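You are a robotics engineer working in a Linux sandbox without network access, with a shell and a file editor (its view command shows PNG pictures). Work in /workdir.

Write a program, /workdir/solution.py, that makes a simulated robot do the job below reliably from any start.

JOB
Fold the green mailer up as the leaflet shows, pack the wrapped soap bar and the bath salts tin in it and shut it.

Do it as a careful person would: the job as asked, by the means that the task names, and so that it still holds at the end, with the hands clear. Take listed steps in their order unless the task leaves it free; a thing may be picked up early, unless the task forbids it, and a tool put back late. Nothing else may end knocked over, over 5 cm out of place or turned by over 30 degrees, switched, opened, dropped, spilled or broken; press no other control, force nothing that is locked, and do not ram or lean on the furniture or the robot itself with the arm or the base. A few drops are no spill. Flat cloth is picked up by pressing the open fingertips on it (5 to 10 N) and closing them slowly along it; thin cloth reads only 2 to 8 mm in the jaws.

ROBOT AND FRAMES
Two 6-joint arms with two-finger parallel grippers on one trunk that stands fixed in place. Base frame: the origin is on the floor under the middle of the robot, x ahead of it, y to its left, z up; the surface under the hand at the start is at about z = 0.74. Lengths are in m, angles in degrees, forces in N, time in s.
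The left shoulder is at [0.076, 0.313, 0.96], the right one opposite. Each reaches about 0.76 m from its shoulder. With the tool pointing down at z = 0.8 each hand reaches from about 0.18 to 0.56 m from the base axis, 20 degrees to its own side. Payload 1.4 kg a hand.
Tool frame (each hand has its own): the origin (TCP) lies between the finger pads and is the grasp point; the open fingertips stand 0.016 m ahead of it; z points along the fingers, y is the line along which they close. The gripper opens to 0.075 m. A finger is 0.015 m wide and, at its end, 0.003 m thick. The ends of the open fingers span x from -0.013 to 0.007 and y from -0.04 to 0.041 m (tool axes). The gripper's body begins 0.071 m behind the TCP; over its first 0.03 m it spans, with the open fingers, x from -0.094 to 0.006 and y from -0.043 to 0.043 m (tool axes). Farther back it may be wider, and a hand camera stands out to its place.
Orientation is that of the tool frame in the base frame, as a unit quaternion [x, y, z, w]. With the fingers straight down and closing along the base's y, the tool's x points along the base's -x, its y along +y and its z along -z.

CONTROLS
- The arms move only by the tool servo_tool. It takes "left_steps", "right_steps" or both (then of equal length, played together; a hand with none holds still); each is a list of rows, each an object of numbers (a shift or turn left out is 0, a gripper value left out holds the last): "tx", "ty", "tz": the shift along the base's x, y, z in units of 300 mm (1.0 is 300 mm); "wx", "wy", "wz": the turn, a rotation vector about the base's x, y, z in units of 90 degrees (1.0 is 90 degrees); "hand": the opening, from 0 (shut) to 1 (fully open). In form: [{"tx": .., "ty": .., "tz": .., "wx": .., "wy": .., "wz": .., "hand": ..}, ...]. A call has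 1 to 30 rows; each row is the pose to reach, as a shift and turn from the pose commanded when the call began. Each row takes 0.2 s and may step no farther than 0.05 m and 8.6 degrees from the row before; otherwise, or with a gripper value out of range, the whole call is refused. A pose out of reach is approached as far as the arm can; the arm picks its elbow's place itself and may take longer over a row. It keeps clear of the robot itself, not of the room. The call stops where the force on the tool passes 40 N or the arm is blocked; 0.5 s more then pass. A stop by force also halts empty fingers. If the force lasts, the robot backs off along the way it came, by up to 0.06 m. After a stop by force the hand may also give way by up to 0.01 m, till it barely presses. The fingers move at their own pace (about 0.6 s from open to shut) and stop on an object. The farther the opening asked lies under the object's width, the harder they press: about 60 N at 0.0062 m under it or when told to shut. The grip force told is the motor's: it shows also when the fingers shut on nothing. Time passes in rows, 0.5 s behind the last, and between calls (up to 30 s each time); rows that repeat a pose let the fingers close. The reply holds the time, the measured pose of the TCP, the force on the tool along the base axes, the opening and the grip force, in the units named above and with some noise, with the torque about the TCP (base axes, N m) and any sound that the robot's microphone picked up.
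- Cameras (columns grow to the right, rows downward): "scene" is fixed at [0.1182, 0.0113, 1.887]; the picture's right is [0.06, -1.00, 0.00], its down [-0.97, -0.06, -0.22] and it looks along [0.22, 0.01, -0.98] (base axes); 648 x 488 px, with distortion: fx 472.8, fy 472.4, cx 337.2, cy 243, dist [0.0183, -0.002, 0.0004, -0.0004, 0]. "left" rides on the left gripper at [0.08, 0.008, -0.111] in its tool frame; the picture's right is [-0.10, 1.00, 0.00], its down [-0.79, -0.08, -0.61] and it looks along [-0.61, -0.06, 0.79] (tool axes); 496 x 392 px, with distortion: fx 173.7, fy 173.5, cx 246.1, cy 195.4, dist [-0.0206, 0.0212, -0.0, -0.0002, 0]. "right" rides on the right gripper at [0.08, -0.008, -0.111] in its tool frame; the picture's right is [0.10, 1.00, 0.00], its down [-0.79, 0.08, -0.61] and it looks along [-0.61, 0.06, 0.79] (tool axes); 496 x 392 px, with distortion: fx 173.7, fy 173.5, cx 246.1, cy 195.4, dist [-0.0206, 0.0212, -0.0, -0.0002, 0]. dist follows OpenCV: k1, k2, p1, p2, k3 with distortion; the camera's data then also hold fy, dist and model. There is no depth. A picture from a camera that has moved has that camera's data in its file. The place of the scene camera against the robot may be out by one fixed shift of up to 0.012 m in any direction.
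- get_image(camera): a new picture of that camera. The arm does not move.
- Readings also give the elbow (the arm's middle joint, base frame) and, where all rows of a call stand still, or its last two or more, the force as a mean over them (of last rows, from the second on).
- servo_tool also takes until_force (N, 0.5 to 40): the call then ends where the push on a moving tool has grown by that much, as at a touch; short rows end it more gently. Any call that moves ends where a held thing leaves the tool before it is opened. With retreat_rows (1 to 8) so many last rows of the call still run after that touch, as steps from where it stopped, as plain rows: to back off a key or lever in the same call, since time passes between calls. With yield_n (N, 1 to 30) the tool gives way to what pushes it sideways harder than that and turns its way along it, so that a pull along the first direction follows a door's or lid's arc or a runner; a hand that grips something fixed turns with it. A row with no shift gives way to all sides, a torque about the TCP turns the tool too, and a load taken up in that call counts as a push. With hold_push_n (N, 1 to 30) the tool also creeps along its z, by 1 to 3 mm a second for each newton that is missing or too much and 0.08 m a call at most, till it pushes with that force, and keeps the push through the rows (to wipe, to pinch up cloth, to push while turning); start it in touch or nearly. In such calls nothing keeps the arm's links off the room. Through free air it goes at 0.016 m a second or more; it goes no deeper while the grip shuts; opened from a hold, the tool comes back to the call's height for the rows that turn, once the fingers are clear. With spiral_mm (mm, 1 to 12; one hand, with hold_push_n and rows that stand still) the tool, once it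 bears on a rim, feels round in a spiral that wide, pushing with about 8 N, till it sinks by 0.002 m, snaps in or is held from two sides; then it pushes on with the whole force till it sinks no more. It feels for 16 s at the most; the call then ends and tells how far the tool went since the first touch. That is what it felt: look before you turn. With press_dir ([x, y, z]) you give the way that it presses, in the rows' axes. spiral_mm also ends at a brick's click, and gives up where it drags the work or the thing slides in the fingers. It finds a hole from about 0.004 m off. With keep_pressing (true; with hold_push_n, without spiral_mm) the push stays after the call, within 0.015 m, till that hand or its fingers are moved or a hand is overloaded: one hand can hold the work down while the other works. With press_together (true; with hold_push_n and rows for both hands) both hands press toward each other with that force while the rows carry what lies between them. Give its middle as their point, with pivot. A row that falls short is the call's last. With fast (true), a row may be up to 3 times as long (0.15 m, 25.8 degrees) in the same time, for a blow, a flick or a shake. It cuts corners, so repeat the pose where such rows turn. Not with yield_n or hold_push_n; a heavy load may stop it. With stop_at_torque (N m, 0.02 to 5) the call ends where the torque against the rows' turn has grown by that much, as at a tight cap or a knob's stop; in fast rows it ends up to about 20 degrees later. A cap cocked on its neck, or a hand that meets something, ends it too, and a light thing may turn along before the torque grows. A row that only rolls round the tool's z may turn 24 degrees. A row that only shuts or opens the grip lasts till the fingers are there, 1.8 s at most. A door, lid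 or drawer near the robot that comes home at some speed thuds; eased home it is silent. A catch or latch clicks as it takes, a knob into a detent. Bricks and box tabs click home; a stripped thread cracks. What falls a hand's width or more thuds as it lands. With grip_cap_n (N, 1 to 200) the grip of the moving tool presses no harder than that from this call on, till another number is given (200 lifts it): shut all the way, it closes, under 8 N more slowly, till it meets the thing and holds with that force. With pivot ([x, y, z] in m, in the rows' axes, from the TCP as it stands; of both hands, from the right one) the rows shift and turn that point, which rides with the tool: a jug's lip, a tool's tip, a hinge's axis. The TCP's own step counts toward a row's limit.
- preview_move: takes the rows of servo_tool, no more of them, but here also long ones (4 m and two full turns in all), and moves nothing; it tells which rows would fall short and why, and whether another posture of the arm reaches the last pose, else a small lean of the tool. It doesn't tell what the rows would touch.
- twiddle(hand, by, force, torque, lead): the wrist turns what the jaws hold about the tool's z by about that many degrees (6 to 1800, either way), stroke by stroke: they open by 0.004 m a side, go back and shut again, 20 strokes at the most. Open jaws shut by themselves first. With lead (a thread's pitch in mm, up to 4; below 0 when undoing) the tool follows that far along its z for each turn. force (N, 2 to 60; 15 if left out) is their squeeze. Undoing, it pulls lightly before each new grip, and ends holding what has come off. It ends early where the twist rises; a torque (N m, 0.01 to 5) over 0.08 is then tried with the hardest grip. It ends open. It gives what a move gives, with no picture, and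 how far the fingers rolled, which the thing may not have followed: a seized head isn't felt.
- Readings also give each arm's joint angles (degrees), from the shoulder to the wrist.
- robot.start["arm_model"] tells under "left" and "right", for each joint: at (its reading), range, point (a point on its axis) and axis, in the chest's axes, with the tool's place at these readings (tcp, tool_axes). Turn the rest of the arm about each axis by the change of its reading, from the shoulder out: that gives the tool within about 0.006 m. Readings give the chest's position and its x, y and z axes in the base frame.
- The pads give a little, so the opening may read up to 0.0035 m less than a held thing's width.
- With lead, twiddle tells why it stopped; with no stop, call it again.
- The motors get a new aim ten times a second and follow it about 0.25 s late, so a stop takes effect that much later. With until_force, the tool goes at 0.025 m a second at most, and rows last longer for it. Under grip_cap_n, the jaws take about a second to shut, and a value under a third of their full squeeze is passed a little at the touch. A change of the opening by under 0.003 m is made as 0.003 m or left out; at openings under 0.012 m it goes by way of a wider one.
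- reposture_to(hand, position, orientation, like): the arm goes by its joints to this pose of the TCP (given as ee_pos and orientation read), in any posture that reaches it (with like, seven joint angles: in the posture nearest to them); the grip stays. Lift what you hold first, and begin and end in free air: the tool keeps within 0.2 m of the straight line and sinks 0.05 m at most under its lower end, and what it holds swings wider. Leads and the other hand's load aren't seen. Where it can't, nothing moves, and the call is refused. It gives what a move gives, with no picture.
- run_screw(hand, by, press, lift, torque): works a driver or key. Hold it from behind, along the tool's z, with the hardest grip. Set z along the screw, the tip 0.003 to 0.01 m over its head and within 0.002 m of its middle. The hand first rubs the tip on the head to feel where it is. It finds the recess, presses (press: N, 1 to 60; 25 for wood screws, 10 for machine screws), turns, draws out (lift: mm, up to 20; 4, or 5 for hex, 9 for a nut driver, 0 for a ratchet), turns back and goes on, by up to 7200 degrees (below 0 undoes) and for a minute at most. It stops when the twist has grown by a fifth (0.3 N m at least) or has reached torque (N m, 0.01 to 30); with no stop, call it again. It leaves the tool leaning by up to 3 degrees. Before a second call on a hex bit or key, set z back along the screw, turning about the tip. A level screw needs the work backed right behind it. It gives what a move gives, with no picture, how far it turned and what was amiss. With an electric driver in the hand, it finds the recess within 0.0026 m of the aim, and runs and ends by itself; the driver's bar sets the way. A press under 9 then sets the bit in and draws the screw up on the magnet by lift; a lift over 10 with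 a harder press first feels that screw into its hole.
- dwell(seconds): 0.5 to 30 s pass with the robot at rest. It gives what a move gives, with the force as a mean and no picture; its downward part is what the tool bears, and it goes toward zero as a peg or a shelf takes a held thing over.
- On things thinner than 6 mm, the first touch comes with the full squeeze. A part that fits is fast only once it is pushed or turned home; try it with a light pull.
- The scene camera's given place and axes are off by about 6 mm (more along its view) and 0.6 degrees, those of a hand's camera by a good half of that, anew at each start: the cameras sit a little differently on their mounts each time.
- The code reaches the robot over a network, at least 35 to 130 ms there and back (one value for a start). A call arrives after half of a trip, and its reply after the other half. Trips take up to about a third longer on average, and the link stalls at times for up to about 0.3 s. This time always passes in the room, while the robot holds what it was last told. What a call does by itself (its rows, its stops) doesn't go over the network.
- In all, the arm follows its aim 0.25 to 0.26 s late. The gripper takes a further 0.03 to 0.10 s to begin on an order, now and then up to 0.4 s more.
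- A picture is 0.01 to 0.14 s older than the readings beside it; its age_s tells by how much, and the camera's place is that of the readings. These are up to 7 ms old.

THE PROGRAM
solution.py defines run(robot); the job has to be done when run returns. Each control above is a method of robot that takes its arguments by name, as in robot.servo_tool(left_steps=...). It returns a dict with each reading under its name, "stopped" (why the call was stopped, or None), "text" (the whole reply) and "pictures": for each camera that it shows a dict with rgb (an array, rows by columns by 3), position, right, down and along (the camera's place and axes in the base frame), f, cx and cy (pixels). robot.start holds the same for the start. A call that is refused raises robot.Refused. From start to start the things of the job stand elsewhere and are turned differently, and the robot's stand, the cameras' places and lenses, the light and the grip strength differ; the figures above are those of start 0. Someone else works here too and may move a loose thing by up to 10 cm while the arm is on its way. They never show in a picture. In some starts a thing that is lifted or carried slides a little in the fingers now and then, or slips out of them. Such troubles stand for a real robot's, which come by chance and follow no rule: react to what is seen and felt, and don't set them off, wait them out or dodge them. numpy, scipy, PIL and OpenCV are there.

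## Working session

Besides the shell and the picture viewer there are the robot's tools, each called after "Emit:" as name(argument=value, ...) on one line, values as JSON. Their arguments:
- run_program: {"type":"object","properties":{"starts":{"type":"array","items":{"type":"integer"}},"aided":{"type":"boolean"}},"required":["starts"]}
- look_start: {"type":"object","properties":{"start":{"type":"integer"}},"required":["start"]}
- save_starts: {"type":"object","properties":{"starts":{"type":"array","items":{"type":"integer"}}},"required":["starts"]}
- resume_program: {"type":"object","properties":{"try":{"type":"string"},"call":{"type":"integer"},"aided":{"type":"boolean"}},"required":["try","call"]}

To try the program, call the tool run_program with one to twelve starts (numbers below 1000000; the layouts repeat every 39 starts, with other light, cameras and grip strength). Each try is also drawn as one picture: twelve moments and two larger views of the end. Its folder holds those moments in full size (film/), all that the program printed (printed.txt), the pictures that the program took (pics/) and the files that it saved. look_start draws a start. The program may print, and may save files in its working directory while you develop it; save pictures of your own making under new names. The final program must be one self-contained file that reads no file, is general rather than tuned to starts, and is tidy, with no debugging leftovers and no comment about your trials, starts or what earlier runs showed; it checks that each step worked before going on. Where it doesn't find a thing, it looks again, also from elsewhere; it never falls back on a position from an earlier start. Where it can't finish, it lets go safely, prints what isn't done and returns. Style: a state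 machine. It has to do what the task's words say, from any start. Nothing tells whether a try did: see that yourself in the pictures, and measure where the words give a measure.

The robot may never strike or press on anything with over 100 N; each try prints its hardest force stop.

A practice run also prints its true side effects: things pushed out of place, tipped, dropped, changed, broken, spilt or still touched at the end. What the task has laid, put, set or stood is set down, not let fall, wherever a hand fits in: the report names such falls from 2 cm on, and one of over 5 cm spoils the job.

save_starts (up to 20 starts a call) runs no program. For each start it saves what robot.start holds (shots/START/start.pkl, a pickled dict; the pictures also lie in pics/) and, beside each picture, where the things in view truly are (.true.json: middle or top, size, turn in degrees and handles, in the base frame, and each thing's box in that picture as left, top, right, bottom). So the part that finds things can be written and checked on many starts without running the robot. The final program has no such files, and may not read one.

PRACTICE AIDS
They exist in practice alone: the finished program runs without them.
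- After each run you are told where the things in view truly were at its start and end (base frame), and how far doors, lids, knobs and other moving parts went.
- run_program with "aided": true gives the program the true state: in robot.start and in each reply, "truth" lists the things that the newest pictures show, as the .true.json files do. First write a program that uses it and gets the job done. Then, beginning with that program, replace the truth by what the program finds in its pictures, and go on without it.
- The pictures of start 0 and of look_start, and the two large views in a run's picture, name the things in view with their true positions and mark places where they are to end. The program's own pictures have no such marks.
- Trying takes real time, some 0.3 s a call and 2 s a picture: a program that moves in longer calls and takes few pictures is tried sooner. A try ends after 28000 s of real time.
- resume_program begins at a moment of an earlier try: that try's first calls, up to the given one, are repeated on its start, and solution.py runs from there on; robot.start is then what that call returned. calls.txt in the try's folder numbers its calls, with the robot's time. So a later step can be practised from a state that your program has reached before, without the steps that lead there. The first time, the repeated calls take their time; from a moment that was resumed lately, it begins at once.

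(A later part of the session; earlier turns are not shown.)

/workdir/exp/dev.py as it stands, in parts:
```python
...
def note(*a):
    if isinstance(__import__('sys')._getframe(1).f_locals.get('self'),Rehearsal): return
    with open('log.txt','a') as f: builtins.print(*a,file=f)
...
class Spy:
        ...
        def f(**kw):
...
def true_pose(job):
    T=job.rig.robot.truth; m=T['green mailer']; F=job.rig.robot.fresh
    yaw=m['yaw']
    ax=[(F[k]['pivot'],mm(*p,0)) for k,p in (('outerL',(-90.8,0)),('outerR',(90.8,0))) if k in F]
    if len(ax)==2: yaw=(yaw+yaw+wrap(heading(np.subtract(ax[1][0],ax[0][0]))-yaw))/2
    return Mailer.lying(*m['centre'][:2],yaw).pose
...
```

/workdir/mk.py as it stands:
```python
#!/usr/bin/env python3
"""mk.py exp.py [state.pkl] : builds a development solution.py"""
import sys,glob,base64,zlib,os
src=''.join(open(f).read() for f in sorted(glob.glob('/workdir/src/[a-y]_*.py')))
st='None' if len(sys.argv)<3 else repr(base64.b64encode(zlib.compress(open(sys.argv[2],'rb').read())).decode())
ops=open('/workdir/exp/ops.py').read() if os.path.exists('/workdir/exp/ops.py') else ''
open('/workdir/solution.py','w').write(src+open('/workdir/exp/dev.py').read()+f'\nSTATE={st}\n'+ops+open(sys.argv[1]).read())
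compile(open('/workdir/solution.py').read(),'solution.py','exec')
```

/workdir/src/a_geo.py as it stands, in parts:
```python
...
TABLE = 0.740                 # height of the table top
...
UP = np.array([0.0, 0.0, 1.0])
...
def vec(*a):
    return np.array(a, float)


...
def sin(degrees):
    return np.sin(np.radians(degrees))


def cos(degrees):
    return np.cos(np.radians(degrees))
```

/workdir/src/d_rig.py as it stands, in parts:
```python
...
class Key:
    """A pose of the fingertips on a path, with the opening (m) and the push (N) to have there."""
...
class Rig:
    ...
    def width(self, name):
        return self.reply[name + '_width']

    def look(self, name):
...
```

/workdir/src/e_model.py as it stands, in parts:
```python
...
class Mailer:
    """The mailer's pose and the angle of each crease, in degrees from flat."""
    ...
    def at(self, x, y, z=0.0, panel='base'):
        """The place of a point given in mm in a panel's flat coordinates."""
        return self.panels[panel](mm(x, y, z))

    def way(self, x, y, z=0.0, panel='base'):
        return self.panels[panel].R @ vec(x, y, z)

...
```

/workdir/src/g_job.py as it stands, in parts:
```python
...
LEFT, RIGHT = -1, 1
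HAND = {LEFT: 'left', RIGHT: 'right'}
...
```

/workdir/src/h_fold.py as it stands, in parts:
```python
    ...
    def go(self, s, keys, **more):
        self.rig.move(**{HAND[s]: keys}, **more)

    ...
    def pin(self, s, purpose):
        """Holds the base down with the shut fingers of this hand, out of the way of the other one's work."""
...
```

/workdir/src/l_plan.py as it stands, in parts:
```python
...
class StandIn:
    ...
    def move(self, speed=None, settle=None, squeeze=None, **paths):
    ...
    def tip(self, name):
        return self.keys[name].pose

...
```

```bash
cd /workdir && cat exp/e77.py; for d in runs/09[2-9]_* runs/10[0-3]_*; do echo "== $d $(grep -c '^>' $d/log.txt)"; done | tr '\n' ' '; grep -l "squeeze=cap" runs/*/solution.py 2>/dev/null; ls runs/096_*
```

```text
def setup(self,x,plan,opening,face=1,s=LEFT):
    box = self.box; panel='front'; out = box.way(0,-1)
    def acr(R): return R[:,1]*np.sign(R[:,1]@out)*(opening/2000 if opening else -0.0025)
    def key(k, gap, push=0.0, down=0.0, speed=0.03, wait=0,up=0,grip=None):
        a,o,t=plan[k]; R=self.axes(s,(o,t,90))
        return Key(box.folded(front=a).at(s*x,-117.6,0,panel)+(0.001+up)*UP + out * gap / 1000-acr(R), R, opening/1000 if grip is None else grip, -push * out - down * UP, wait, speed)
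    def loc():
        p=self.rig.tip(HAND[s]); f=box.pose.inverse()(p.t+acr(p.R))*1000
        return np.round([f[0]-s*x,-f[1]-117.6,f[2]+1,np.degrees(np.arcsin(-p.R[:,2]@out))],1)
    def th():
        self.rig.look(HAND[s]); T=self.rig.robot.fresh; return T['front']['now'] if 'front' in T else None
    return key,loc,th
def M(self): T=self.rig.robot.truth['green mailer']; return T['centre'][:2],T['yaw']
def trial(self,x,plan,force,opening=66,down=4,hold=0.5,speed=0.07,s=LEFT):
    key,loc,th=setup(self,x,plan,opening)
    self.go(s,[key(0,9,up=0.03,speed=None),key(0,9,up=0.012,speed=0.1),key(0,8),key(0,8,0,down)])
    self.go(s,[key(0,0,force,down),key(0,0,force,hold,wait=1)]); o=[loc()]
    for k in range(1,len(plan)):
        if o[-1][1]<-14 if k==1 else o[-2][1]<-14: break
        self.go(s,key(k,0,force,speed=speed)); o+=[loc(),th()]
    note(x,plan,'F',force,'op',opening,'dn',down,'|',*o,self.rig.reply['left_ft_force'],M(self))
    self.go(s,[key(-1,25,speed=0.1),key(0,20,up=0.03,speed=0.1)])
    self.box=Mailer(self.shift@true_pose(self),self.box.angles)
def pinch(self,x,cap,press,tilt,angles,s=LEFT):
    box=self.box; out=box.way(0,-1); rear=box.at(s*x,-49,1)
    def key(a,grip,down,up=0,op=0.0686,**m):
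        R=self.axes(s,(0,tilt-a,90)); ac=R[:,1]*np.sign(R[:,1]@out)
        return Key(rear+ac*op/2+up*UP,R,grip,-down*UP,**m)
    _,loc,th=setup(self,x,[(0,0,0)],68.6)
    self.go(s,[key(0,0.075,0,0.03,0.075),key(0,0.075,0,0.008,0.075,speed=0.08),key(0,0.075,0,0,0.075,speed=0.03),key(0,0.075,press,0,0.075,wait=1)],squeeze=cap); o=[loc()]
    self.go(s,key(0,0.05,press,wait=5)); o+=[loc(),self.rig.width('left')]
    for a in angles:
        self.go(s,key(a,0.05,press,speed=0.07)); o+=[loc(),th(),self.rig.width('left')]
    note('pinch',cap,press,tilt,angles,'|',*o,M(self))
    self.go(s,[key(0,0.05,press),key(0,0.075,2,wait=2),key(0,0.075,0,0.03)],squeeze=40)
    self.box=Mailer(self.shift@true_pose(self),self.box.angles)
def main(job):
    PINS['front']=(0,44,(50,-4,50),24)
    job.pin(RIGHT,'front'); rep(job,'right')
    job.go(LEFT,job.key(LEFT,45,-130,70,(20,-18,90)))
    for op,tilt in ((66,7),(0,0)):
      key,loc,th=setup(job,55,[(0,0,tilt)],op)
      for gap_ in (10,-10):
        o=[]
        job.go(LEFT,[key(0,gap_,up=0.015),key(0,gap_,up=0.003)])
        for d in (2,5,10): job.go(LEFT,key(0,gap_,0,d,wait=1)); o.append(loc()[2])
        note('height op',op,'gap',gap_,o); job.go(LEFT,key(0,gap_,up=0.015))
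    trial(job,55,[(0,0,4),(8,0,2),(17,0,-8)],5,75)
    trial(job,55,[(0,0,4),(8,0,2),(17,0,-8)],4,75,7)
    trial(job,55,[(0,0,7),(8,0,7),(17,0,7)],4,66,7)
    for t in (15,5,-5,-15): trial(job,55,[(0,0,t),(8,0,t-3),(17,0,t-10)],5,0)
    pinch(job,55,4,8,2,(7,14))
    pinch(job,55,7,12,2,(7,14))
    pinch(job,55,4,8,5,(9,17))
== runs/092_start5 0 == runs/093_start5 0 == runs/094_start5 0 == runs/095_start5 0 == runs/096_start5 12 == runs/097_start5 6 == runs/098_start5 0 == runs/099_start5 12 == runs/100_start5 14 == runs/101_start5 4 == runs/102_start5 12 == runs/103_start5 6 runs/095_start5/solution.py
calls.txt
film
film.png
log.txt
pics
printed.txt
see_0084.pkl
solution.py
state_176.pkl
```

```bash
cd /workdir && for r in 095 096 097 099 100 101 102 103 104; do echo "== $r"; grep -v "^\[\|^   \[\|SAVED\|TEXT" runs/${r}_start5/log.txt | cut -c1-230 | sed 's/  */ /g'; done
```

```text
== 095
height op 66 gap 10 [np.float64(2.6), np.float64(2.4), np.float64(2.1)]
height op 66 gap -10 [np.float64(3.9), np.float64(3.6), np.float64(2.7)]
height op 0 gap 10 [np.float64(2.7), np.float64(2.2), np.float64(1.5)]
height op 0 gap -10 [np.float64(4.0), np.float64(3.8), np.float64(3.0)]
55 [(0, 0, 4), (8, 0, 2), (17, 0, -8)] F 5 op 75 dn 4 | [-1.2 -1.8 3.1 4.6] [-1.6 -2.5 8.4 3.4] 5.3 [ 8.5 -30.1 17.3 -2.2] 0.0 [-2.3, 1.5, 0.2] ([0.378, 0.004], -91.0)
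55 [(0, 0, 4), (8, 0, 2), (17, 0, -8)] F 4 op 75 dn 7 | [-1.4 -2. 2.7 4.3] [-2. -3.3 9.2 2.8] 5.4 [ 5.8 -29.5 19.3 -2.3] -0.0 [-3.8, 3.7, 0.2] ([0.378, 0.004], -91.0)
55 [(0, 0, 7), (8, 0, 7), (17, 0, 7)] F 4 op 66 dn 7 | [-0.5 -2.4 3.6 7.2] [-1.4 -3.7 7.3 7.2] 3.0 [ 9.3 -21.1 23.9 10.9] 0.8 [0.1, -0.4, -1.7] ([0.378, 0.004], -91.0)
Traceback (most recent call last):
 File "solution.py", line 2023, in run
 try: main(job)
 ~~~~^^^^^
 File "solution.py", line 2125, in main
 for t in (15,5,-5,-15): trial(job,55,[(0,0,t),(8,0,t-3),(17,0,t-10)],5,0)
 ~~~~~^^^^^^^^^^^^^^^^^^^^^^^^^^^^^^^^^^^^^^^^^^^^
 File "solution.py", line 2090, in trial
 self.go(s,[key(0,9,up=0.03,speed=None),key(0,9,up=0.012,speed=0.1),key(0,8),key(0,8,0,down)])
 ~~~~~~~^^^^^^^^^^^^^^^^^^^^^^^^^^^^^^^^^^^^^^^^^^^^^^^^^^^^^^^^^^^^^^^^^^^^^^^^^^^^^^^^^^^^^^
 File "solution.py", line 1132, in go
 self.rig.move(**{HAND[s]: keys}, **more)
 ~~~~~~~~~~~~~^^^^^^^^^^^^^^^^^^^^^^^^^^^
 File "solution.py", line 378, in move
 orders = {name: self.orders(name, r + r[-1:] * settle) for name, r in rows.items()}
 ~~~~~~~~~~~^^^^^^^^^^^^^^^^^^^^^^^^^^^
 File "solution.py", line 366, in orders
 raise Trouble(f'the {name} hand cannot reach {np.round(pose.t, 3)}')
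<run_path>.Trouble: the left hand cannot reach [0.238 0.064 0.771]

== 096
> F down start [-2.5 -1.7 3.8 7.6] last [-3. -2.4 8.2 7.4] [-1.2, 0.0, -2.6] POP at [6. 5. 7. 0. 2.5] th 0.9 [0.378, 0.004] -91.0
> F up start [-2.6 -2.8 4.1 7.8] last [-5.8 -8.1 10.1 8.4] [-9.4, 3.0, -2.4] POP at [ 6 5 7 0 12] th 0.4 [0.38, 0.004] -92.0
> tilt up start [-1.5 -2. 3.8 7.4] last [-2.3 -2.4 9.1 14.6] [-0.3, -3.4, -2.6] HELD None th 4.3 [0.38, 0.004] -92.0
> tilt down start [-2.1 -1.9 3.9 7.3] last [-2.8 -2.9 11.1 -1. ] [-8.5, 3.4, 0.8] HELD None th 7.7 [0.38, 0.004] -92.0
> lean out start [-1.5 -2.2 3.7 7.5] last [-3.1 -2.8 8.3 6.5] [-1.8, -2.9, -3.7] HELD None th 0.9 [0.38, 0.004] -92.0
> lean in start [-1.5 -2.1 4. 7.4] last [-1.1 -2.2 9.7 6.6] [-5.5, 5.3, 0.0] HELD None th 6.9 [0.38, 0.004] -92.0
> slow F4 start [-1.3 -1.9 3.7 7.2] last [-1.9 -3.5 9.9 7.3] [-0.3, -3.3, -2.3] POP at [10 5 7 0 4] th 0.2 [0.38, 0.004] -92.0
> slow F6 start [-2.2 -2.7 3.8 7.5] last [-3.2 -5.1 13.7 7.7] [-3.4, 1.5, -4.5] POP at [14 5 7 0 6] th -0.0 [0.38, 0.004] -92.0
> slow F8 start [-3.2 -5.5 4. 7.9] last [-3.2 -5.5 4. 7.9] POP at [4 5 7 0 8] th -0.0 [0.382, 0.004] -92.0
> outer 12 a move was stopped: out of reach
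> outer 0 start [-5.5 2.3 2.8 0.1] last [-5.8 -4.9 8.6 1.2] [-3.7, 1.1, -4.4] POP at [16 5 0 0 5] th 0.7 [0.382, 0.004] -92.0
> outer -15 start [ -3.5 -1.9 1.7 -14.5] last [ -5.1 -4.9 9.7 -14.1] [-3.9, 0.4, -3.9] HELD None th 6.8 [0.382, 0.004] -93.0
== 097
> roll in 8 start [-3.1 -2.2 5. 7.1] last [-3.1 -2.2 5. 7.1] POP at [ 6 14 7 -8 5] th -0.0 [0.378, 0.004] -91.0
> roll out 8 start [-2.7 0. 4.5 7.1] last [-2.7 0. 4.5 7.1] POP at [ 6 -12 7 -8 5] th 1.0 [0.378, 0.004] -91.0
> roll in -8 start [-3.5 -2.5 4.8 7.3] last [-2.3 -3.9 15.9 7.6] [-3.2, 0.1, -4.5] HELD None th 11.1 [0.379, 0.004] -92.0
> roll out -8 start [ 4. -21.3 6.8 11. ] last [ 5.5 -26. 22.7 11.9] [1.0, -0.8, -3.0] HELD None th -0.0 [0.379, 0.004] -92.0
> F9 start [-4.1 -3.6 4.2 7.5] last [-5.6 -6.4 15. 7.7] [-6.9, 1.1, -3.5] POP at [17 5 7 0 9] th 0.1 [0.379, 0.004] -92.0
> F12 start [-4.5 -5.8 4.4 7.9] last [ -5.8 -14. 32.3 -0.4] [-15.2, 5.5, 4.6] POP at [28 5 -6 0 12] th 11.8 [0.38, 0.004] -92.0
== 099
> steps F6 down [11.9 3.1 6.2] pushed [-1.2 3.6 6.9] eased [-2.9 4.5 7.1] 
> | -0.2 0.2 0.0 | -0.7 0.4 0.1 | -0.7 0.6 0.2 | -0.7 2.8 2.1 | -0.8 3.2 2.9 | -0.7 5.1 4.6 | -1.0 6.5 6.0 | -1.1 6.7 6.2 | -1.3 8.8 8.3 POP
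> dwell F6 down [11.7 3.1 6.5] pushed [-1.5 3.6 7. ] eased [-3.7 4.5 7.2] 
> | -0.4 0.6 0.1 | -0.2 2.9 2.3 | -0.3 3.1 2.6 | -0.2 3.4 3.1 | -0.6 4.1 4.0
> tilt14 F6 down [ 9.7 3.4 13.7] pushed [-1. 4.1 14. ] eased [-2.1 4.7 14.1] 
> | -1.2 0.7 0.9 | -1.3 1.2 1.3 | -1.4 2.0 2.3 | -1.4 4.3 4.7 | -1.9 6.7 6.8 | -1.9 7.8 7.6 POP
> shut -8 F6 down [10.7 2.3 -8.1] pushed [-1.3 2.2 -7.7] eased [-4. 3.5 -7.4] 
> | -0.1 0.3 0.1 | -0.0 2.3 2.0 | -0.3 3.7 3.4 | -0.2 5.0 4.7 | -0.5 6.1 5.9 | -0.8 9.1 8.8 | -1.2 10.2 10.1 | -1.5 11.9 11.6
> flapL down [11.5 0.4 6.3] pushed [-1.3 0.8 7.2] eased [-2.1 1.8 7.2] 
> | -0.3 2.2 0.1 | -0.4 4.0 1.6 | -0.4 6.4 4.0 | -0.8 7.7 5.2 | -0.8 8.8 6.2 | -0.0 12.1 9.4 | -0.7 14.5 13.9 | -2.2 16.7 15.9 | -2.4 18.9 18.1 POP
> flapR down [10.5 0.8 6.4] pushed [-0.1 1.7 7. ] eased [-2. 2.5 7.3] 
> | -0.3 0.5 0.1 | -0.4 1.2 0.1 | -0.1 3.5 1.8 | -0.3 4.9 3.5 | -0.6 8.1 6.2 | -0.9 9.5 7.7 POP
== 100
> shut 8 F6 down [10.8 3.6 7.7] pushed [-1.3 4.2 8.1] eased [-3.1 5.1 8.4] 
> | -0.6 1.3 POP th 0.0
> shut 8 F6 the left hand cannot reach [0.223 0.051 0.75 ]
> shut 0 F6 down [10. 2.7 -0.4] pushed [-0.7 3.1 0.4] eased [-3.2 4.2 0.7] 
> | -0.3 1.2 | -0.5 3.8 POP th 0.6
> shut 0 F6 the left hand cannot reach [0.221 0.051 0.768]
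> shut -8 F6 down [ 9.6 2.4 -8.1] pushed [ 5.1 2.4 -8.8] eased [ 4.4 3.5 -8.6] 
> | -0.7 1.5 | -0.3 3.5 | -0.6 6.0 | -0.9 8.6 | -1.5 11.2 | -2.4 14.4 POP th 0.1
> shut -16 F6 a move was stopped: out of reach
> shut -8 F4 down [-12.8 3.4 -4.3] pushed [-17.8 3.5 -4.6] eased [-18.1 4.2 -4.5] 
> | -1.2 0.4 | -5.4 0.8 | -9.2 0.9 | -12.8 1.1 | -18.3 1.3 | -20.0 4.6 POP th 0.1
> shut -8 F3 down [-12.3 3.5 -4.1] pushed [-14.5 3.6 -5.6] eased [-16.7 4.5 -5.3] 
> | -0.4 0.3 | -3.2 0.7 | -7.9 1.0 | -11.7 1.0 | -14.3 3.9 | -15.3 4.6 | -16.4 6.8 th 0.0
> shut -8 F3 the left hand cannot reach [0.201 0.042 0.765]
Traceback (most recent call last):
 File "solution.py", line 2029, in run
 try: main(job)
 ~~~~^^^^^
 File "solution.py", line 2122, in main
 job.pin(-s,'flap'); L=LETTER[s]
 ~~~~~~~^^^^^^^^^^^
 File "solution.py", line 1171, in pin
 self.go(s, [over, self.key(s, x, y, 40, lean), self.key(s, x, y, 12, lean),
 ~~~~~~~^^^^^^^^^^^^^^^^^^^^^^^^^^^^^^^^^^^^^^^^^^^^^^^^^^^^^^^^^^^^^^^^^^^^
 File "solution.py", line 1133, in go
 self.rig.move(**{HAND[s]: keys}, **more)
 ~~~~~~~~~~~~~^^^^^^^^^^^^^^^^^^^^^^^^^^^
 File "solution.py", line 381, in move
 self.send(orders, {'grip_cap_n': squeeze} if squeeze else {})
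 ~~~~~~~~~^^^^^^^^^^^^^^^^^^^^^^^^^^^^^^^^^^^^^^^^^^^^^^^^^^^^
 File "solution.py", line 424, in send
 raise Trouble(f"a move was stopped: {self.reply['stopped'] or 'out of reach'}")
<run_path>.Trouble: a move was stopped: stopped in row 7 (right hand): the force on the tool passed its limit at 45 N (the readings are from after the stop); the commanded pose is now the measured one

== 101
> twist 60 the left hand cannot reach [0.235 0.071 0.767]the left hand cannot reach [0.244 0.071 0.742] set [0.0]
> front outer [-2.7 4.8] | 4: -0 1 | 8: -1 6 | 12: -29 13 POP th [0.3] set [0.3]
> flapL slope [4.3 6.3] | 5: -26 7 POP th [-0.0, -0.1] set [-0.0, -0.1]
> flapR outer [-0.9 2.5] | 5: -1 6 | 10: -1 11 | 15: -3 17 | 20: -5 22 | 25: -7 27 | 30: -10 31 | 35: -13 37 | 40: -18 41 | 45: -38 34 POP th [6.6, -1.6] set [6.6, -1.6]
== 102
> left 0 -8 1 F5 [-1.4 2.3 -1.2] | -2 4 -1.5 | -3 8 -1.9 | -4 11 -1.9 | -21 12 6.6 POP th [0.1]
> left 0 -20 0 F5 [-2.1 1.6 -1.2] | -1 3 -0.7 | -2 7 -1.1 | -14 10 3.0 POP th [-0.0]
> left 0 -14 0.5 F8 [-7.4 2.4 -3.9] | -4 4 -1.6 | -45 10 20.0 POP th [0.1]
> left 12 -14 0.5 F5 [-2.3 3.1 -2.4] | -2 4 -1.3 | -2 8 -1.3 | -30 11 11.3 POP th [0.0]
> left 22 -20 0 F5 [-3.3 4. -1.4] | -1 1 -0.9 | -0 2 -0.2 | -2 7 -1.3 | -2 10 -0.8 th [8.1]
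> left 22 -14 0.5 F8 [-5.7 4.1 -2.7] | -56 11 19.1 POP th [0.0]
> right 0 -8 1 F5 [-1.3 1.1 -0.1] | -4 5 2.0 | -5 9 2.1 | -26 12 -8.6 POP th [0.0]
> right 0 -20 0 F5 [-2.9 0.3 -0.6] | -2 3 0.7 | -2 6 1.0 | -21 13 -10.1 POP th [0.0]
> right 0 -14 0.5 F8 [-3.9 0.7 1.5] | -42 4 -17.5 POP th [0.0]
> right 12 -14 0.5 F5 [-2.2 1.8 0.3] | -1 4 0.7 | -2 8 0.7 | -29 13 -13.2 POP th [0.0]
> right 22 -20 0 F5 [-3.3 2.9 2.6] | -2 0 0.7 | -2 4 0.5 | -2 7 0.7 | -29 18 -17.5 POP th [0.3]
> right 22 -14 0.5 F8 [-5.3 3.2 2.8] | -52 13 -21.7 POP th [0.0]
== 103
> left front (-5, 22) 6 [-1.2 3.2 -1.9] | -2 2 -1.1 | -41 14 14.2 | -42 15 12.3 th [0.9] | -26 17 6.7 th [0.9]
> left front (8, -14) 6 [-2.5 3.4 -1.6] | -2 2 -0.6 | -0 3 0.8 | 2 4 0.6 th [4.4] | 3 9 1.2 th [9.3]
> left front (-5, 22) 5 [-1.3 2.9 -1.1] | -3 3 -1.4 | -2 5 -2.6 | -1 5 -2.5 th [4.9] | -0 9 -2.2 th [8.4]
> right front (-5, 22) 6 [-1.1 1.5 0.4] | -3 2 1.5 | -42 17 -13.5 | -42 17 -14.3 th [0.8] | -27 19 -7.9 th [0.8]
> right front (8, -14) 6 [-2.6 1.9 1.8] | -2 2 1.5 | -1 5 -0.4a move was stopped: out of reach
> right front (-5, 22) 5 [-53.9 4.5 -20.1] | -1 1 1.7 | -14 12 -4.5 | -16 10 -1.1 th [-0.0] | -6 16 0.6 th [-0.0]
Traceback (most recent call last):
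 File "solution.py", line 2029, in run
 try: main(job)
 ~~~~^^^^^
 File "solution.py", line 2127, in main
 job.pin(-s,'flap'); L=LETTER[s]
 ~~~~~~~^^^^^^^^^^^
 File "solution.py", line 1171, in pin
 self.go(s, [over, self.key(s, x, y, 40, lean), self.key(s, x, y, 12, lean),
 ~~~~~~~^^^^^^^^^^^^^^^^^^^^^^^^^^^^^^^^^^^^^^^^^^^^^^^^^^^^^^^^^^^^^^^^^^^^
 File "solution.py", line 1133, in go
 self.rig.move(**{HAND[s]: keys}, **more)
 ~~~~~~~~~~~~~^^^^^^^^^^^^^^^^^^^^^^^^^^^
 File "solution.py", line 381, in move
 self.send(orders, {'grip_cap_n': squeeze} if squeeze else {})
 ~~~~~~~~~^^^^^^^^^^^^^^^^^^^^^^^^^^^^^^^^^^^^^^^^^^^^^^^^^^^^
 File "solution.py", line 424, in send
 raise Trouble(f"a move was stopped: {self.reply['stopped'] or 'out of reach'}")
<run_path>.Trouble: a move was stopped: stopped in row 14 (right hand): the force on the tool passed its limit at 40 N (the readings are from after the stop); the commanded pose is now the measured one

== 104
> left front (-3, 18) 6 (3, 8) [-1.5 3. -2.7] | -2 5 -1.2 | -41 14 14.8 | -41 16 14.3 th [0.8] | -26 19 8.8 th [0.8]
> left front (-3, 18) 5 (5, 8) [-2.1 3.1 -1.7] | -2 6 -0.8 | -1 6 -1.7 | -0 6 -1.8 th [5.6] | -0 11 -1.2 th [11.1]
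> left front (-3, 18) 6 (6, 8) [-2.1 3.1 -2.6] | -22 10 9.1 | -39 16 13.8 | -41 17 14.2 th [0.8] | -25 19 8.6 th [0.8]
> left front (-3, 18) 5 (3, 8) [-2. 3.2 -1.9] | -2 5 -0.9 | -2 5 -1.7 | -0 5 -1.9 th [5.2] | 0 10 -1.5 th [10.1]
> right front (-3, 18) 6 (3, 8) [-2.1 1.5 0.5] | -27 13 -14.5 | -41 18 -14.5 | -41 18 -14.5 th [0.9] | -25 21 -7.0 th [0.9]
> right front (-3, 18) 5 (5, 8) [-2.2 1.8 0.5] | -3 5 1.8 | -2 7 1.6 | -1 7 1.9 th [7.4] | -0 12 1.2 th [11.8]
> right front (-3, 18) 6 (6, 8) [-2.8 1.7 0.9] | -25 12 -14.5 | -39 17 -14.2 | -41 19 -14.3 th [0.9] | -25 20 -6.6 th [0.9]
> right front (-3, 18) 5 (3, 8) [-2.3 1.7 0.7] | -2 6 1.5 | -2 6 1.5 | -0 7 1.7 th [6.9] | -0 11 1.5 th [11.1]
> left innerL (8, -20) 6 [-0.4 0.2 4.2] | -1 10 -0.1 | -30 12 -7.8 | -28 9 -7.7 th [0.8, 0.7] | -21 22 -4.5 th [0.8, 0.7]
> left innerL (-4, 20) 6 [1.2 0.4 1. ] | -1 8 -0.2 | -2 11 0.1 | -1 11 -0.3 th [5.7, 5.5] | -2 23 0.0 th [9.3, 9.4]
> left innerL (-4, 20) 6 [1. 0.3 0.6] | -1 10 0.1 | -1 10 0.6 | -1 11 0.3 th [5.3, 5.1] | -33 52 -4.8 th [22.6, 25.9]
> right innerR (8, -20) 6 [-0.8 0.7 -2.1] | -0 9 0.1 | -29 11 3.6 | -27 9 3.1 th [0.5, 0.4] | -21 23 0.9 th [0.5, 0.4]
> right innerR (-4, 20) 6 [-2.2 2.4 -0. ] | -1 7 -0.5 | -2 8 -1.1 | -1 9 -0.7 th [5.4, 5.3] | -2 20 -1.2 th [6.6, 6.9]
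> right innerR (-4, 20) 6 [-2.1 0.1 -0.7] | -1 9 -0.3 | -2 10 -0.6 | -2 10 -0.4 th [5.4, 5.2] | -29 50 4.0 th [18.4, 21.0]
```

```bash
cd /workdir && grep -E "^STEP|^SAVED" runs/105_start8/log.txt | paste - - | cut -c1-80 | awk '{printf "%s | ", $0}' | sed 's/STEP //g; s/\tSAVED call/ @/g; s/t=[0-9.]* //g'; cat > exp/e86.py <<'EOF'
def probe(self,s,panel,edge,lever,names,cap,F,tilt=6,roll=0,angles=(6,12,18),opening=0.066,tilts=None,down=0.8):
    box=self.box; name=HAND[s]; holding=self.rig.keys[HAND[-s]]
    out=box.way(0,-1) if panel=='front' else box.way(s,0)
    start=box.at(s*edge[0],edge[1],0,panel)*(1,1,0)+(TABLE+0.002)*UP
    def axes(t): return self.axes(s,(roll,t,90) if panel=='front' else (t,roll,0))
    sg=np.sign(axes(0)[:,1]@out)
    def key(a,push=0.0,gap=0.0,down=0.0,up=0.0,speed=0.04,wait=0,grip=opening,t=tilt):
        place=start+((gap-lever+lever*cos(a))*out+(lever*sin(a)+up)*UP)/1000
        return Key(place-axes(t)@vec(0,sg*opening/2,0),axes(t),grip,-push*out-down*UP,wait,speed)
    def braced(*keys,**m):
        self.rig.move(**{name:list(keys),HAND[-s]:[Key(holding.pose.t,holding.pose.R,push=holding.push-0.7*out*(k.push@out)) for k in keys]},**m)
    def rec():
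        w=self.rig.width(name); f=(self.rig.tip(name)(vec(0,sg*w/2,0))-start)*1000
        return f' | {f@out:.0f} {f[2]+2:.1f} w{w*1000:.0f} g{self.rig.reply[name+"_gripper_force"]}'
    def th():
        self.rig.look(name); T=self.rig.robot.fresh
        if names[0] not in T: self.rig.look('scene'); T=self.rig.robot.fresh
        return f' th {[T[n]["now"] for n in names if n in T]}'
    txt=''; a=0
    try:
        self.go(s,[key(0,gap=9,up=40,speed=None),key(0,gap=9,up=10,speed=0.1),key(0,gap=8),key(0,gap=8,down=3)])
        braced(key(0,0.3*F,down=3),key(0,0.7*F,down=3),key(0,F,down=3,wait=2),key(0,F,down=down,wait=1)); txt+=rec()
        self.go(s,key(0,F,down=down,grip=0.0,wait=6),squeeze=cap); txt+=rec()
        for i,a in enumerate(angles):
            self.go(s,key(a,F,grip=0.0,t=tilts[i] if tilts else tilt)); txt+=rec()+th()
            if self.rig.width(name)<0.01: break
    except Trouble as t: txt+=str(t)[:90]
    try:
        braced(key(a,speed=0.1,wait=2,grip=0.075),key(a,gap=9,up=8,speed=0.1),key(0,gap=12,up=40,speed=0.1))
    except Trouble as t: txt+=str(t)[:90]
    note('>',panel,'cap',cap,'F',F,'tilt',tilt,roll,txt)
    self.rig.look('scene'); self.box=Mailer(self.shift@true_pose(self),self.box.angles)
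def main(job):
    job.pin(RIGHT,'on lid')
    for cap,F,tilt in ((2,3,6),(3,4,6),(4,4,6),(6,4,6),(3,3,12),(4,4,12),(2,2,10)):
        probe(job,LEFT,'wingL',(135.5,187),53,('wingL',),cap,F,tilt)
EOF
ls runs/105_start8/state_*.pkl | sed 's/.*state_//; s/.pkl//' | sort -n | tr '\n' ' '
```

```text
SAVED call 37 surveyed	lift the front wall 1 | SAVED call 71 	lift the front wall 2 | SAVED call 87 	lift the lid's wing 1 | SAVED call 128 	lift the lid's wing 2 | SAVED call 144 	lift the lid's wing 3 | SAVED call 156 	lift the lid's wing 4 | SAVED call 168 	lift the lid's wing 5 | SAVED call 180 	lift the lid's wing 6 | SAVED call 192 	lift the lid's wing 7 | SAVED call 205 	lift the lid's wing 8 | SAVED call 217 	fold the back wall up 1 | SAVED call 232 	fold the front wall up 1 | SAVED call 270 	fold the left ears in 1 | SAVED call 287 	fold the left ears in 1 | SAVED call 305 	fold the right ears in 1 | SAVED call 318 	fold the right ears in 1 | SAVED call 334 	stand the front wall upright 1 | SAVED call 348 	stand the back wall upright 1 | SAVED call 360 	lift the right flap 1 | SAVED call 372 	lift the right flap 2 | SAVED call 388 	roll the right wall in 1 | SAVED call 402 	roll the right wall in 2 | SAVED call 433 	lift the left flap 1 | SAVED call 459 	lift the left flap 2 | SAVED call 478 	lift the left flap 3 | SAVED call 492 	lift the left flap 4 | SAVED call 503 	roll the left wall in 1 | SAVED call 517 	roll the left wall in 2 | SAVED call 546 	roll the left wall in 3 | SAVED call 576  @ 604 end | 37 71 87 128 144 156 168 180 192 205 217 232 270 287 305 318 334 348 360 372 388 402 433 459 478 492 503 517 546 576 604 
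```

```bash
cd /workdir && ./mk.py exp/e86.py runs/105_start8/state_128.pkl
```

```text
(no output)
```

Emit:
resume_program(try="105_start8", call=128, aided=true)

```text
start 8: the program ran to its end; ended at 287 s after 73 calls; force stops 0; side effects: pillow box lid is still touched; picture: runs/106_start8/film.png
truly, at the start (base frame, m): green mailer middle [0.437, -0.01, 0.741], turned -93.0 degrees; wrapped soap bar middle [0.572, 0.149, 0.749], turned -123.0 degrees; green mailer inside top [0.441, -0.011, 0.742], turned -93.0 degrees; bath salts tin middle [0.582, -0.338, 0.749], turned 94.0 degrees; green mailer left inner wall middle [0.447, 0.178, 0.741], turned to 0.0 degrees (shut 90.0, open 0.0); green mailer left wall top middle [0.445, 0.145, 0.741], turned to 0.0 degrees (shut 90.0, open 0.0); green mailer right inner wall middle [0.428, -0.198, 0.741], turned to 0.0 degrees (shut 90.0, open 0.0); green mailer left front ear middle [0.358, 0.107, 0.741], turned to -0.0 degrees (shut 90.0, open 0.0); green mailer left outer wall middle [0.443, 0.111, 0.741], turned to -0.0 degrees (shut 90.0, open 0.0); green mailer right wall top middle [0.43, -0.165, 0.741], turned to 0.0 degrees (shut 90.0, open 0.0)
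truly, at the end (base frame, m): green mailer middle [0.348, 0.054, 0.741], turned -82.0 degrees; wrapped soap bar middle [0.493, 0.475, 0.749], turned -174.0 degrees; green mailer inside top [0.352, 0.055, 0.742], turned -82.0 degrees; bath salts tin middle [0.383, -0.459, 0.749], turned 120.0 degrees; green mailer left lid wing middle [0.507, 0.177, 0.756], turned to 40.9 degrees (shut 90.0, open 0.0); green mailer right lid wing middle [0.535, -0.027, 0.741], turned to 0.3 degrees (shut 90.0, open 0.0); green mailer lid middle [0.52, 0.078, 0.741], turned to 0.1 degrees (shut 90.0, open 0.0); green mailer back wall middle [0.435, 0.066, 0.741], turned to -0.1 degrees (shut 90.0, open 0.0); green mailer right back ear middle [0.449, -0.046, 0.741], turned to 0.3 degrees (shut 90.0, open 0.0); green mailer left back ear middle [0.417, 0.178, 0.741], turned to 0.1 degrees (shut 90.0, open 0.0); green mailer tuck flap middle [0.602, 0.09, 0.741], turned to 0.0 degrees (shut 90.0, open 0.0); green mailer right outer wall middle [0.365, -0.067, 0.741], turned to 0.0 degrees (shut 90.0, open 0.0); green mailer right inner wall middle [0.374, -0.132, 0.741], turned to 0.0 degrees (shut 90.0, open 0.0); green mailer left outer wall middle [0.332, 0.175, 0.741], turned to 0.0 degrees (shut 90.0, open 0.0); green mailer left wall top middle [0.327, 0.208, 0.741], turned to -0.0 degrees (shut 90.0, open 0.0); green mailer left inner wall middle [0.322, 0.241, 0.741], turned to 0.0 degrees (shut 90.0, open 0.0)
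truly, parts that move: green mailer left inner wall turns from 90 (shut) to 0 (open) degrees: 0 at the start, 0 to 0.1 on the way, 0 at the end; green mailer left wall top turns from 90 (shut) to 0 (open) degrees: 0 at the start, -0.1 to 0 on the way, -0 at the end; green mailer right inner wall turns from 90 (shut) to 0 (open) degrees: 0 at the start, 0 to 0.1 on the way, 0 at the end; green mailer left front ear turns from 90 (shut) to 0 (open) degrees: -0 at the start, -0 to -0 on the way, -0 at the end; green mailer left outer wall turns from 90 (shut) to 0 (open) degrees: -0 at the start, -0 to -0 on the way, 0 at the end; green mailer right wall top turns from 90 (shut) to 0 (open) degrees: 0 at the start, -0.1 to 0 on the way, -0 at the end; green mailer right front ear turns from 90 (shut) to 0 (open) degrees: -0 at the start, -0 to -0 on the way, -0 at the end; green mailer right outer wall turns from 90 (shut) to 0 (open) degrees: -0 at the start, -0 to -0 on the way, 0 at the end
```

```bash
cd /workdir && ./lg 250
```

```text
== /workdir/runs/106_start8
[132] SEE 0.73 0.3s at [0.346 0.046] -82.5 off [ 1.  -0.4  0. ] err [ 1.8 -0.2  0.1] tilt 0 front=17
> wingL cap 2 F 3 tilt 6 0  | -0 -0.4 w66 g1.1 | -4 -1.8 w54 g1.4 | -1 4.4 w54 g1.5 th [6.4] | -2 10.5 w54 g1.3 th [13.0] | -3 15.0 w54 g1.6 th [17.8]
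> wingL cap 3 F 4 tilt 6 0  | -1 -2.1 w66 g2.3 | -4 -1.6 w49 g2.2 | -2 5.7 w49 g2.3 th [9.6] | -3 10.4 w49 g2.1 th [14.8] | -5 17.2 w49 g2.1 th [22.4]
> wingL cap 4 F 4 tilt 6 0  | -1 1.3 w65 g1.0 | -5 -0.9 w38 g2.7 | -4 8.4 w36 g2.6 th [16.2] | -5 13.0 w36 g2.6 th [21.6] | -44 31.2 w19 g0.4 th [78.5]
> wingL cap 6 F 4 tilt 6 0  | -20 0.7 w66 g0.6 | -37 1.9 w29 g0.8 | -47 10.2 w12 g0.5 th [73.8] | -52 13.6 w1 g7.1 th [80.6]
> wingL cap 3 F 3 tilt 12 0  | -11 -1.5 w66 g0.1 | -30 2.7 w29 g0.2 | -40 12.8 w11 g0.1 th [64.1] | -48 17.8 w1 g30.5 th [74.8]
> wingL cap 4 F 4 tilt 12 0  | -20 -1.3 w66 g0.0 | -36 4.0 w33 g0.2 | -47 17.5 w12 g0.3 th [73.2] | -50 18.8 w2 g6.7 th [74.9]
> wingL cap 2 F 2 tilt 10 0  | -10 -1.3 w65 g0.1 | -25 1.6 w31 g0.1 | -36 12.8 w13 g0.7 th [61.6] | -48 16.8 w2 g6.0 th [76.3]
SAVED call 201 t=287.3 end
```

```bash
cd /workdir && for s in 4 12 8 2 6; do echo == $s; sed -n '/STEP fold the back wall up 1/,/^STEP\|^PLACE/p' runs/105_start$s/log.txt | cut -c1-230 | sed 's/  */ /g' | head -14; done
```

```text
== 4
STEP fold the back wall up 1
SAVED call 211 t=352.6 
[216] SEE 0.93 0.3s at [0.345 0.024] -82.7 off [-0.8 0. -0.3] err [0.6 1. 0.1] tilt 0 front=16(+1) wingL=33
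 TEXT 218 stopped in row 7 (left hand): the held thing left the tool; the commanded pose is now the measured one
TROUBLE a move was stopped: stopped in row 7 (left hand): the held thing left the tool; the commanded pose is now the measured one
[230] SEE 0.96 0.4s at [0.348 0.026] -85.2 off [ 3.3 1.8 -2.4] err [2.9 0.8 0.3] tilt 0 front=16(+1) wingL=31(-0)
STEP fold the back wall up 2
== 12
STEP fold the back wall up 1
SAVED call 246 t=416.2 
[251] SEE 0.95 0.2s at [0.351 0.029] -84.4 off [ 2.2 5.1 -1.1] err [ 1.1 -1.1 0.1] tilt 0 front=19(+2) wingL=34
 TEXT 253 stopped in row 7 (left hand): the held thing left the tool; the commanded pose is now the measured one
TROUBLE a move was stopped: stopped in row 7 (left hand): the held thing left the tool; the commanded pose is now the measured one
[265] SEE 0.97 0.3s at [0.351 0.03 ] -88.7 off [ 0.5 0.9 -4.3] err [-0.4 -1.2 -0.2] tilt 0 front=17(+0) wingL=33(-1)
STEP fold the back wall up 2
== 8
STEP fold the back wall up 1
SAVED call 232 t=386.0 
[237] SEE 0.93 0.2s at [0.348 0.05 ] -83.2 off [ 1. 3.7 -0.8] err [ 1.5 0.6 -0.2] tilt 0 front=17(+0) wingL=33
[241] . gripped M [0.352, 0.055, 0.741] yaw -86.0 tilt 0 front=17 back=6 lid=21 wingL=32
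 [241] left tip [0.4984 0.1667 0.7823] box [-98.2 163.1 41.3] err [-4.2 5.2 -2.6] [0. 2.6 1.2] F [2.3, 3.6, -2.8] w 0.0012
[246] . back over M [0.356, 0.047, 0.741] yaw -90.0 tilt 0 front=17 back=145 lid=-47 earBR=-15 earBL=-15 wingL=21
 [246] left tip [0.3453 0.1549 0.8196] box [-104.5 9.7 78.6] err [18.8 13. 6.8] [ 1.5 -5.2 2.6] F [-0.2, 7.3, 6.8] w 0.0012
[255] SEE 0.90 3.6s at [0.355 0.042] -90.9 off [ 6.8 -8.2 -7.7] err [1.4 0.5 0. ] tilt 0 front=18(+1) back*=83(+2) lid*=-27(-2) earBR*=-9(-1) earBL*=-10(-1) wingL*=27(+0)
PLACE [0.38 0. 0.741] -86 8 8 room 14 here -1 gap 0.051
== 2
STEP fold the back wall up 1
SAVED call 230 t=401.4 
[235] SEE 0.90 0.3s at [0.348 0.025] -83.0 off [ 0.2 1. -0.8] err [ 1. -0.2 -0.1] tilt 0 front=18(+2) wingL=34
[239] . gripped M [0.358, 0.024, 0.741] yaw -88.0 tilt 0 front=16 back=7 lid=20 wingL=32
 [239] left tip [0.4968 0.141 0.7811] box [-97.4 162. 40.1] err [-5.2 4.3 -3.9] [-0.4 3. 1.4] F [1.8, 1.1, -2.0] w 0.0011
[244] . back over M [0.36, 0.018, 0.741] yaw -91.0 tilt 0 front=16 back=144 lid=-47 earBL=-13 wingL=20
 [244] left tip [0.3436 0.128 0.822 ] box [-103.2 8.3 81. ] err [17.5 11.6 9.2] [ 0.6 -4.8 2.5] F [1.1, 9.1, 6.0] w 0.0011
[253] SEE 0.90 3.4s at [0.354 0.018] -90.3 off [ 5.9 -6.4 -7.3] err [ 1.7 0.3 -0.4] tilt 0 front=17(+1) back*=83(+2) lid*=-24(-2) earBR*=-8(-1) earBL*=-8(-0) wingL*=28(+1)
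PLACE [0.38 0. 0.741] -86 8 8 room 14 here -2 gap 0.034
== 6
STEP fold the back wall up 1
SAVED call 178 t=285.6 
[183] SEE 0.91 0.2s at [0.35 0.027] -83.7 off [ 2.3 4.1 -0.8] err [ 1.2 0.4 -0.4] tilt 0 front=17(+1) wingL=34
[187] . gripped M [0.36, 0.025, 0.741] yaw -88.0 tilt 0 front=17 back=6 lid=21 wingL=32
 [187] left tip [0.4998 0.1422 0.7821] box [-97.5 161.5 41.1] err [-5.7 4.5 -2.9] [-0.3 3. 1.2] F [-2.6, 2.6, -2.7] w 0.0012
[192] . back over M [0.362, 0.018, 0.741] yaw -92.0 tilt 0 front=17 back=145 lid=-47 earBL=-14 wingL=20
 [192] left tip [0.3464 0.1312 0.8207] box [-103.6 7.8 79.7] err [17.1 11.7 7.9] [ 0.8 -4.8 2.5] F [-0.3, 10.6, 9.1] w 0.0012
[201] SEE 0.93 4.0s at [0.356 0.02 ] -91.4 off [ 5.6 -7.2 -7.8] err [ 1.8 0.1 -0.1] tilt 0 front=17(+0) back*=82(+2) lid*=-26(-2) earBR*=-9(-2) earBL*=-8(-1) wingL*=26(+0)
PLACE [0.38 0. 0.741] -86 8 8 room 13 here 1 gap 0.035
```

```bash
cd /workdir && sed -n '/STEP fold the front wall up 1/,/STEP roll the right wall in 2/p' runs/105_start6/log.txt | grep -v "^SAVED" | cut -c1-260 | sed 's/  */ /g; s/M \[[^]]*\]//; s/ lid=[-0-9()+]*//; s/ wingL=[-0-9()+]*//'
```

```text
STEP fold the front wall up 1
[221] SEE 0.82 0.3s at [0.371 0.002] -87.1 off [ 0.4 -0.5 0.1] err [ 1. -0.3 0.1] tilt 0 front=16(-1) back=80(+3) earBR=-9(-1) earBL=-10
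[224] . 60  yaw -88.0 tilt 0 front=60 back=77 earBR=-7
 [224] left tip [0.2812 0.0403 0.7864] box [-42.8 -87.9 45.4] err [0.7 2.8 0. ] [ 0.5 -0.2 0.7] F [-0.6, -1.0, 0.6] w 0.0
[226] . pressed front 150  yaw -88.0 tilt 0 front=149 back=77 earFR=-21 earBR=-7 earFL=-21 earBL=-7
 [226] left tip [0.3436 0.0669 0.7667] box [-66.2 -24.3 25.7] err [-9.2 3.7 -3.9] [ 0.2 1.2 -0.3] F [-9.4, 5.4, 13.2] w 0.0
[234] SEE 0.80 1.3s at [0.372 0.002] -87.1 off [ 0.7 0.2 -0. ] err [ 1.7 -0.2 0.1] tilt 0 front*=88(-2) back=80(+3) earFR*=-17(+1) earBR=-9(-1) earFL*=-16(+2) earBL=-9(-1)
STEP fold the left ears in 1
[239] SEE 0.87 0.2s at [0.37 0.001] -87.3 off [-1.7 -1.5 -0.1] err [ 0.9 -0.7 -0.1] tilt 0 front=88(-2) back=79(+2) earFR=-17(+1) earBR=-9(-1) earFL=-17(+1) earBL=-9
[244] . pressed earBL 156  yaw -88.0 tilt 0 front=90 back=64 earFR=-18 earBR=-7 earFL=-18 earBL=144
 [244] left tip [0.4089 0.0581 0.7693] box [-55.5 41.5 28.3] err [4.1 0.2 1.3] [-0.3 -0.6 0.2] F [1.8, -1.1, -3.4] w 0.0
[252] SEE 0.85 2.0s at [0.37 0. ] -87.3 off [-0.1 -0.5 0. ] err [ 0.8 -1.2 0. ] tilt 0 front=89(-2) back*=67(+3) earFR=-17(+1) earBR=-9(-2) earFL=-16(+2) earBL*=84(+0)
STEP fold the left ears in 1
[258] . pressed earFL 156  yaw -88.0 tilt 0 front=77 back=64 earFR=-18 earBR=-7 earFL=147 earBL=84
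 [258] left tip [0.3265 0.0584 0.7623] box [-60.3 -40.7 21.3] err [-10.4 -3.6 0.6] [-0.7 2. -0.5] F [-3.2, 0.5, 1.4] w 0.0
[266] SEE 0.82 1.1s at [0.371 0. ] -86.9 off [1. 0.1 0.4] err [ 1.8 -1.1 0.4] tilt 0 front*=77(-0) back=69(+5) earFR=-21(-3) earBR=-11(-4) earFL*=84(-1) earBL=84(-0)
STEP fold the right ears in 1
[271] SEE 0.88 0.2s at [0.37 0.003] -87.7 off [-1.2 2.7 -0.7] err [ 1.6 2.6 -0.5] tilt 0 front=76(-1) back=69(+5) earFR=-18(-0) earBR=-8(-1) earFL=86(+2) earBL=85(+1)
[277] . pressed earBR 156  yaw -88.0 tilt 0 front=77 back=63 earFR=-18 earBR=151 earFL=85 earBL=84
 [277] right tip [ 0.4205 -0.05 0.7722] box [55. 48.5 31.2] err [5.1 0.3 1.7] [ 0.1 -0.8 -0.2] F [1.9, 1.4, -3.7] w 0.0006
[285] SEE 0.90 1.1s at [0.37 0.001] -87.5 off [-0.2 -1.4 0.1] err [ 1.5 1.2 -0.2] tilt 0 front=77(+0) back*=65(+3) earFR=-17(+1) earBR*=89(+1) earFL=89(+4) earBL=84(+1)
STEP fold the right ears in 1
[290] . pressed earFR 156  yaw -88.0 tilt 0 front=76 back=63 earFR=156 earBR=88 earFL=85 earBL=84
 [290] right tip [ 0.3269 -0.0607 0.765 ] box [ 60.3 -45.5 24. ] err [-8.7 1.7 -0.8] [0.2 1.6 0.3] F [-4.4, -1.1, 1.4] w 0.0006
[298] SEE 0.92 1.1s at [0.37 0.002] -87.7 off [-0. 0.3 -0.1] err [ 1.4 1.5 -0.4] tilt 0 front*=76(+1) back=66(+3) earFR*=89(-1) earBR=89(+1) earFL=91(+6) earBL=86(+2)
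STEP stand the front wall upright 1
[303] . touch up  yaw -88.0 tilt 0 front=92 back=63 earFR=90 earBR=88 earFL=85 earBL=84
 [303] right tip [ 0.3134 -0.0469 0.7889] box [ 46.3 -58.2 47.9] err [-8.9 -0.7 -4. ] [-0.1 1.2 0.4] F [-8.6, -2.9, 4.9] w 0.0003
[310] SEE 0.96 0.5s at [0.37 0.002] -87.3 off [ 0.4 -0.2 0.3] err [ 0.8 0.3 -0.1] tilt 0 front*=91(-1) back=65(+2) earFR=90(+0) earBR=89(+1) earFL=91(+7) earBL=85(+2)
STEP stand the back wall upright 1
[315] . touch up  yaw -90.0 tilt 0 front=91 back=91 earFR=90 earBR=88 earFL=85 earBL=84
 [315] right tip [ 0.4296 -0.0725 0.7713] box [76.7 56.1 30.3] err [-9.4 0.8 -0.3] [0.3 2.5 0.7] F [-1.8, -0.4, -0.7] w 0.0006
[322] SEE 0.97 0.7s at [0.366 0.001] -89.7 off [-3.6 -0.5 -2.4] err [ 1.2 0.8 -0.4] tilt 0 front=90(-1) back*=83(+2) earFR=88(-3) earBR=88(+0) earFL=93(+8) earBL=86(+2)
STEP lift the right flap 1
[327] SEE 0.97 0.2s at [0.366 0.001] -89.7 off [0. 0.2 0. ] err [ 1.2 1. -0.2] tilt 0 front=90(-2) back=82(+2) earFR=87(-4) earBR=88 earFL=93(+8) earBL=86(+2)
 lift 4.6 [-0.6 7.6 7. ]
 rolled [-24.2 11.5]
[339] SEE 0.97 0.7s at [0.366 0.001] -89.8 off [-0.1 -0.1 -0.1] err [ 1.1 1. -0.5] tilt 0 front=90(-1) back=83(+2) topR*=3(+2) innerR*=-1(-2) earFR=87(-3) earBR=88(+0) earFL=92(+7) earBL=86(+2)
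STEP lift the right flap 2
 lift 4.0 [-1.6 7.5 7. ]
 rolled [-0.8 7.9]
[345] . tipped  yaw -90.0 tilt 0 front=91 back=81 outerR=9 topR=21 innerR=38 earFR=90 earBR=88 earFL=85 earBL=84
 [345] right tip [ 0.3503 -0.1443 0.7989] box [145.4 -16.6 57.9] err [4.7 8.9 1.7] [ 1.8 -1.2 0.8] F [0.1, -2.0, -3.1] w 0.0658
[353] SEE 0.96 0.7s at [0.366 0.001] -89.8 off [ 0. 0.1 -0. ] err [ 1.2 1. -0.5] tilt 0 front=90(-1) back=82(+2) topR*=7(+1) innerR*=14(-1) earFR=87(-3) earBR=88(+0) earFL=92(+8) earBL=86(+2)
STEP roll the right wall in 1
[358] SEE 0.96 0.2s at [0.366 0.002] -89.7 off [-0.2 0.5 0.1] err [ 2. 1.5 -0.3] tilt 0 front=90(-2) back=82(+2) topR=7(+1) innerR=14(-1) earFR=86(-4) earBR=88(+0) earFL=92(+8) earBL=86(+2)
[361] . outer up  yaw -90.0 tilt 0 front=91 back=80 outerR=90 topR=13 innerR=23 earFR=90 earBR=90 earFL=85 earBL=84
 [361] right tip [ 0.3572 -0.082 0.8178] box [83.7 -9.5 76.8] err [-1.5 1. 0.3] [0.5 0. 0.6] F [-3.9, -3.3, 1.1] w 0.0
[363] . 135  yaw -90.0 tilt 0 front=91 back=81 outerR=89 topR=65 innerR=79 earFR=90 earBR=89 earFL=85 earBL=84
 [363] right tip [ 0.3571 -0.0893 0.7846] box [91. -9.7 43.6] err [-2. -2.4 -1.9] [-0.2 0.3 0.3] F [-3.3, -2.2, 2.4] w 0.038
[365] . rolled  yaw -90.0 tilt 0 front=91 back=81 outerR=90 topR=59 innerR=108 earFR=90 earBR=89 earFL=85 earBL=84
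 [365] right tip [ 0.3567 -0.0857 0.763 ] box [ 87.4 -10. 22. ] err [-2. -1.7 -1.6] [-0. 0.3 0.1] F [-3.3, -2.4, 1.4] w 0.0223
[367] . leaned  yaw -90.0 tilt 0 front=91 back=81 outerR=90 topR=52 innerR=113 earFR=90 earBR=89 earFL=85 earBL=84
 [367] right tip [ 0.3948 -0.0815 0.7697] box [83.4 28.1 28.7] err [-1.9 5. -1.3] [1.1 0.8 0.9] F [0.4, 0.7, 1.7] w 0.0183
[369] . pinched  yaw -90.0 tilt 0 front=91 back=82 outerR=90 topR=55 innerR=124 earFR=90 earBR=90 earFL=85 earBL=84
 [369] right tip [ 0.3971 -0.0849 0.7699] box [86.8 30.4 28.9] err [0.4 1.6 0.9] [ 0.3 -0.1 0.1] F [-1.5, 0.2, 3.8] w 0.0058
[371] . pressed  yaw -90.0 tilt 0 front=91 back=82 outerR=90 topR=57 innerR=123 earFR=90 earBR=90 earFL=85 earBL=84
 [371] right tip [ 0.3943 -0.0854 0.7611] box [87.3 27.6 20.1] err [-2.4 1.1 -0.9] [0. 0.4 0.4] F [-0.9, -1.1, 15.3] w 0.0061
[374] . pinched  yaw -90.0 tilt 0 front=91 back=82 outerR=90 topR=56 innerR=123 earFR=90 earBR=90 earFL=85 earBL=84
 [374] right tip [ 0.3951 -0.0848 0.7679] box [86.7 28.4 26.9] err [-1.6 1.7 -1.1] [0.2 0.3 0.3] F [-3.1, -1.2, 1.8] w 0.0061
[376] . pressed  yaw -90.0 tilt 0 front=91 back=82 outerR=90 topR=64 innerR=116 earFR=90 earBR=90 earFL=85 earBL=84
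 [376] right tip [ 0.3898 -0.0842 0.7585] box [86.1 23.1 17.5] err [-6.9 2.3 -3.5] [0. 1.3 0.9] F [-0.3, -0.2, 20.9] w 0.0061
[384] SEE 0.95 2.1s at [0.367 0.002] -89.2 off [ 0.8 -0.1 0.5] err [1.8 0.4 0.1] tilt 0 front=89(-2) back=83(+2) outerR*=54(+3) topR*=-20(-54) innerR*=126(+53) earFR=85(-4) earBR=89(+0) earFL=91(+7) earBL=86(+2)
STEP roll the right wall in 2
```

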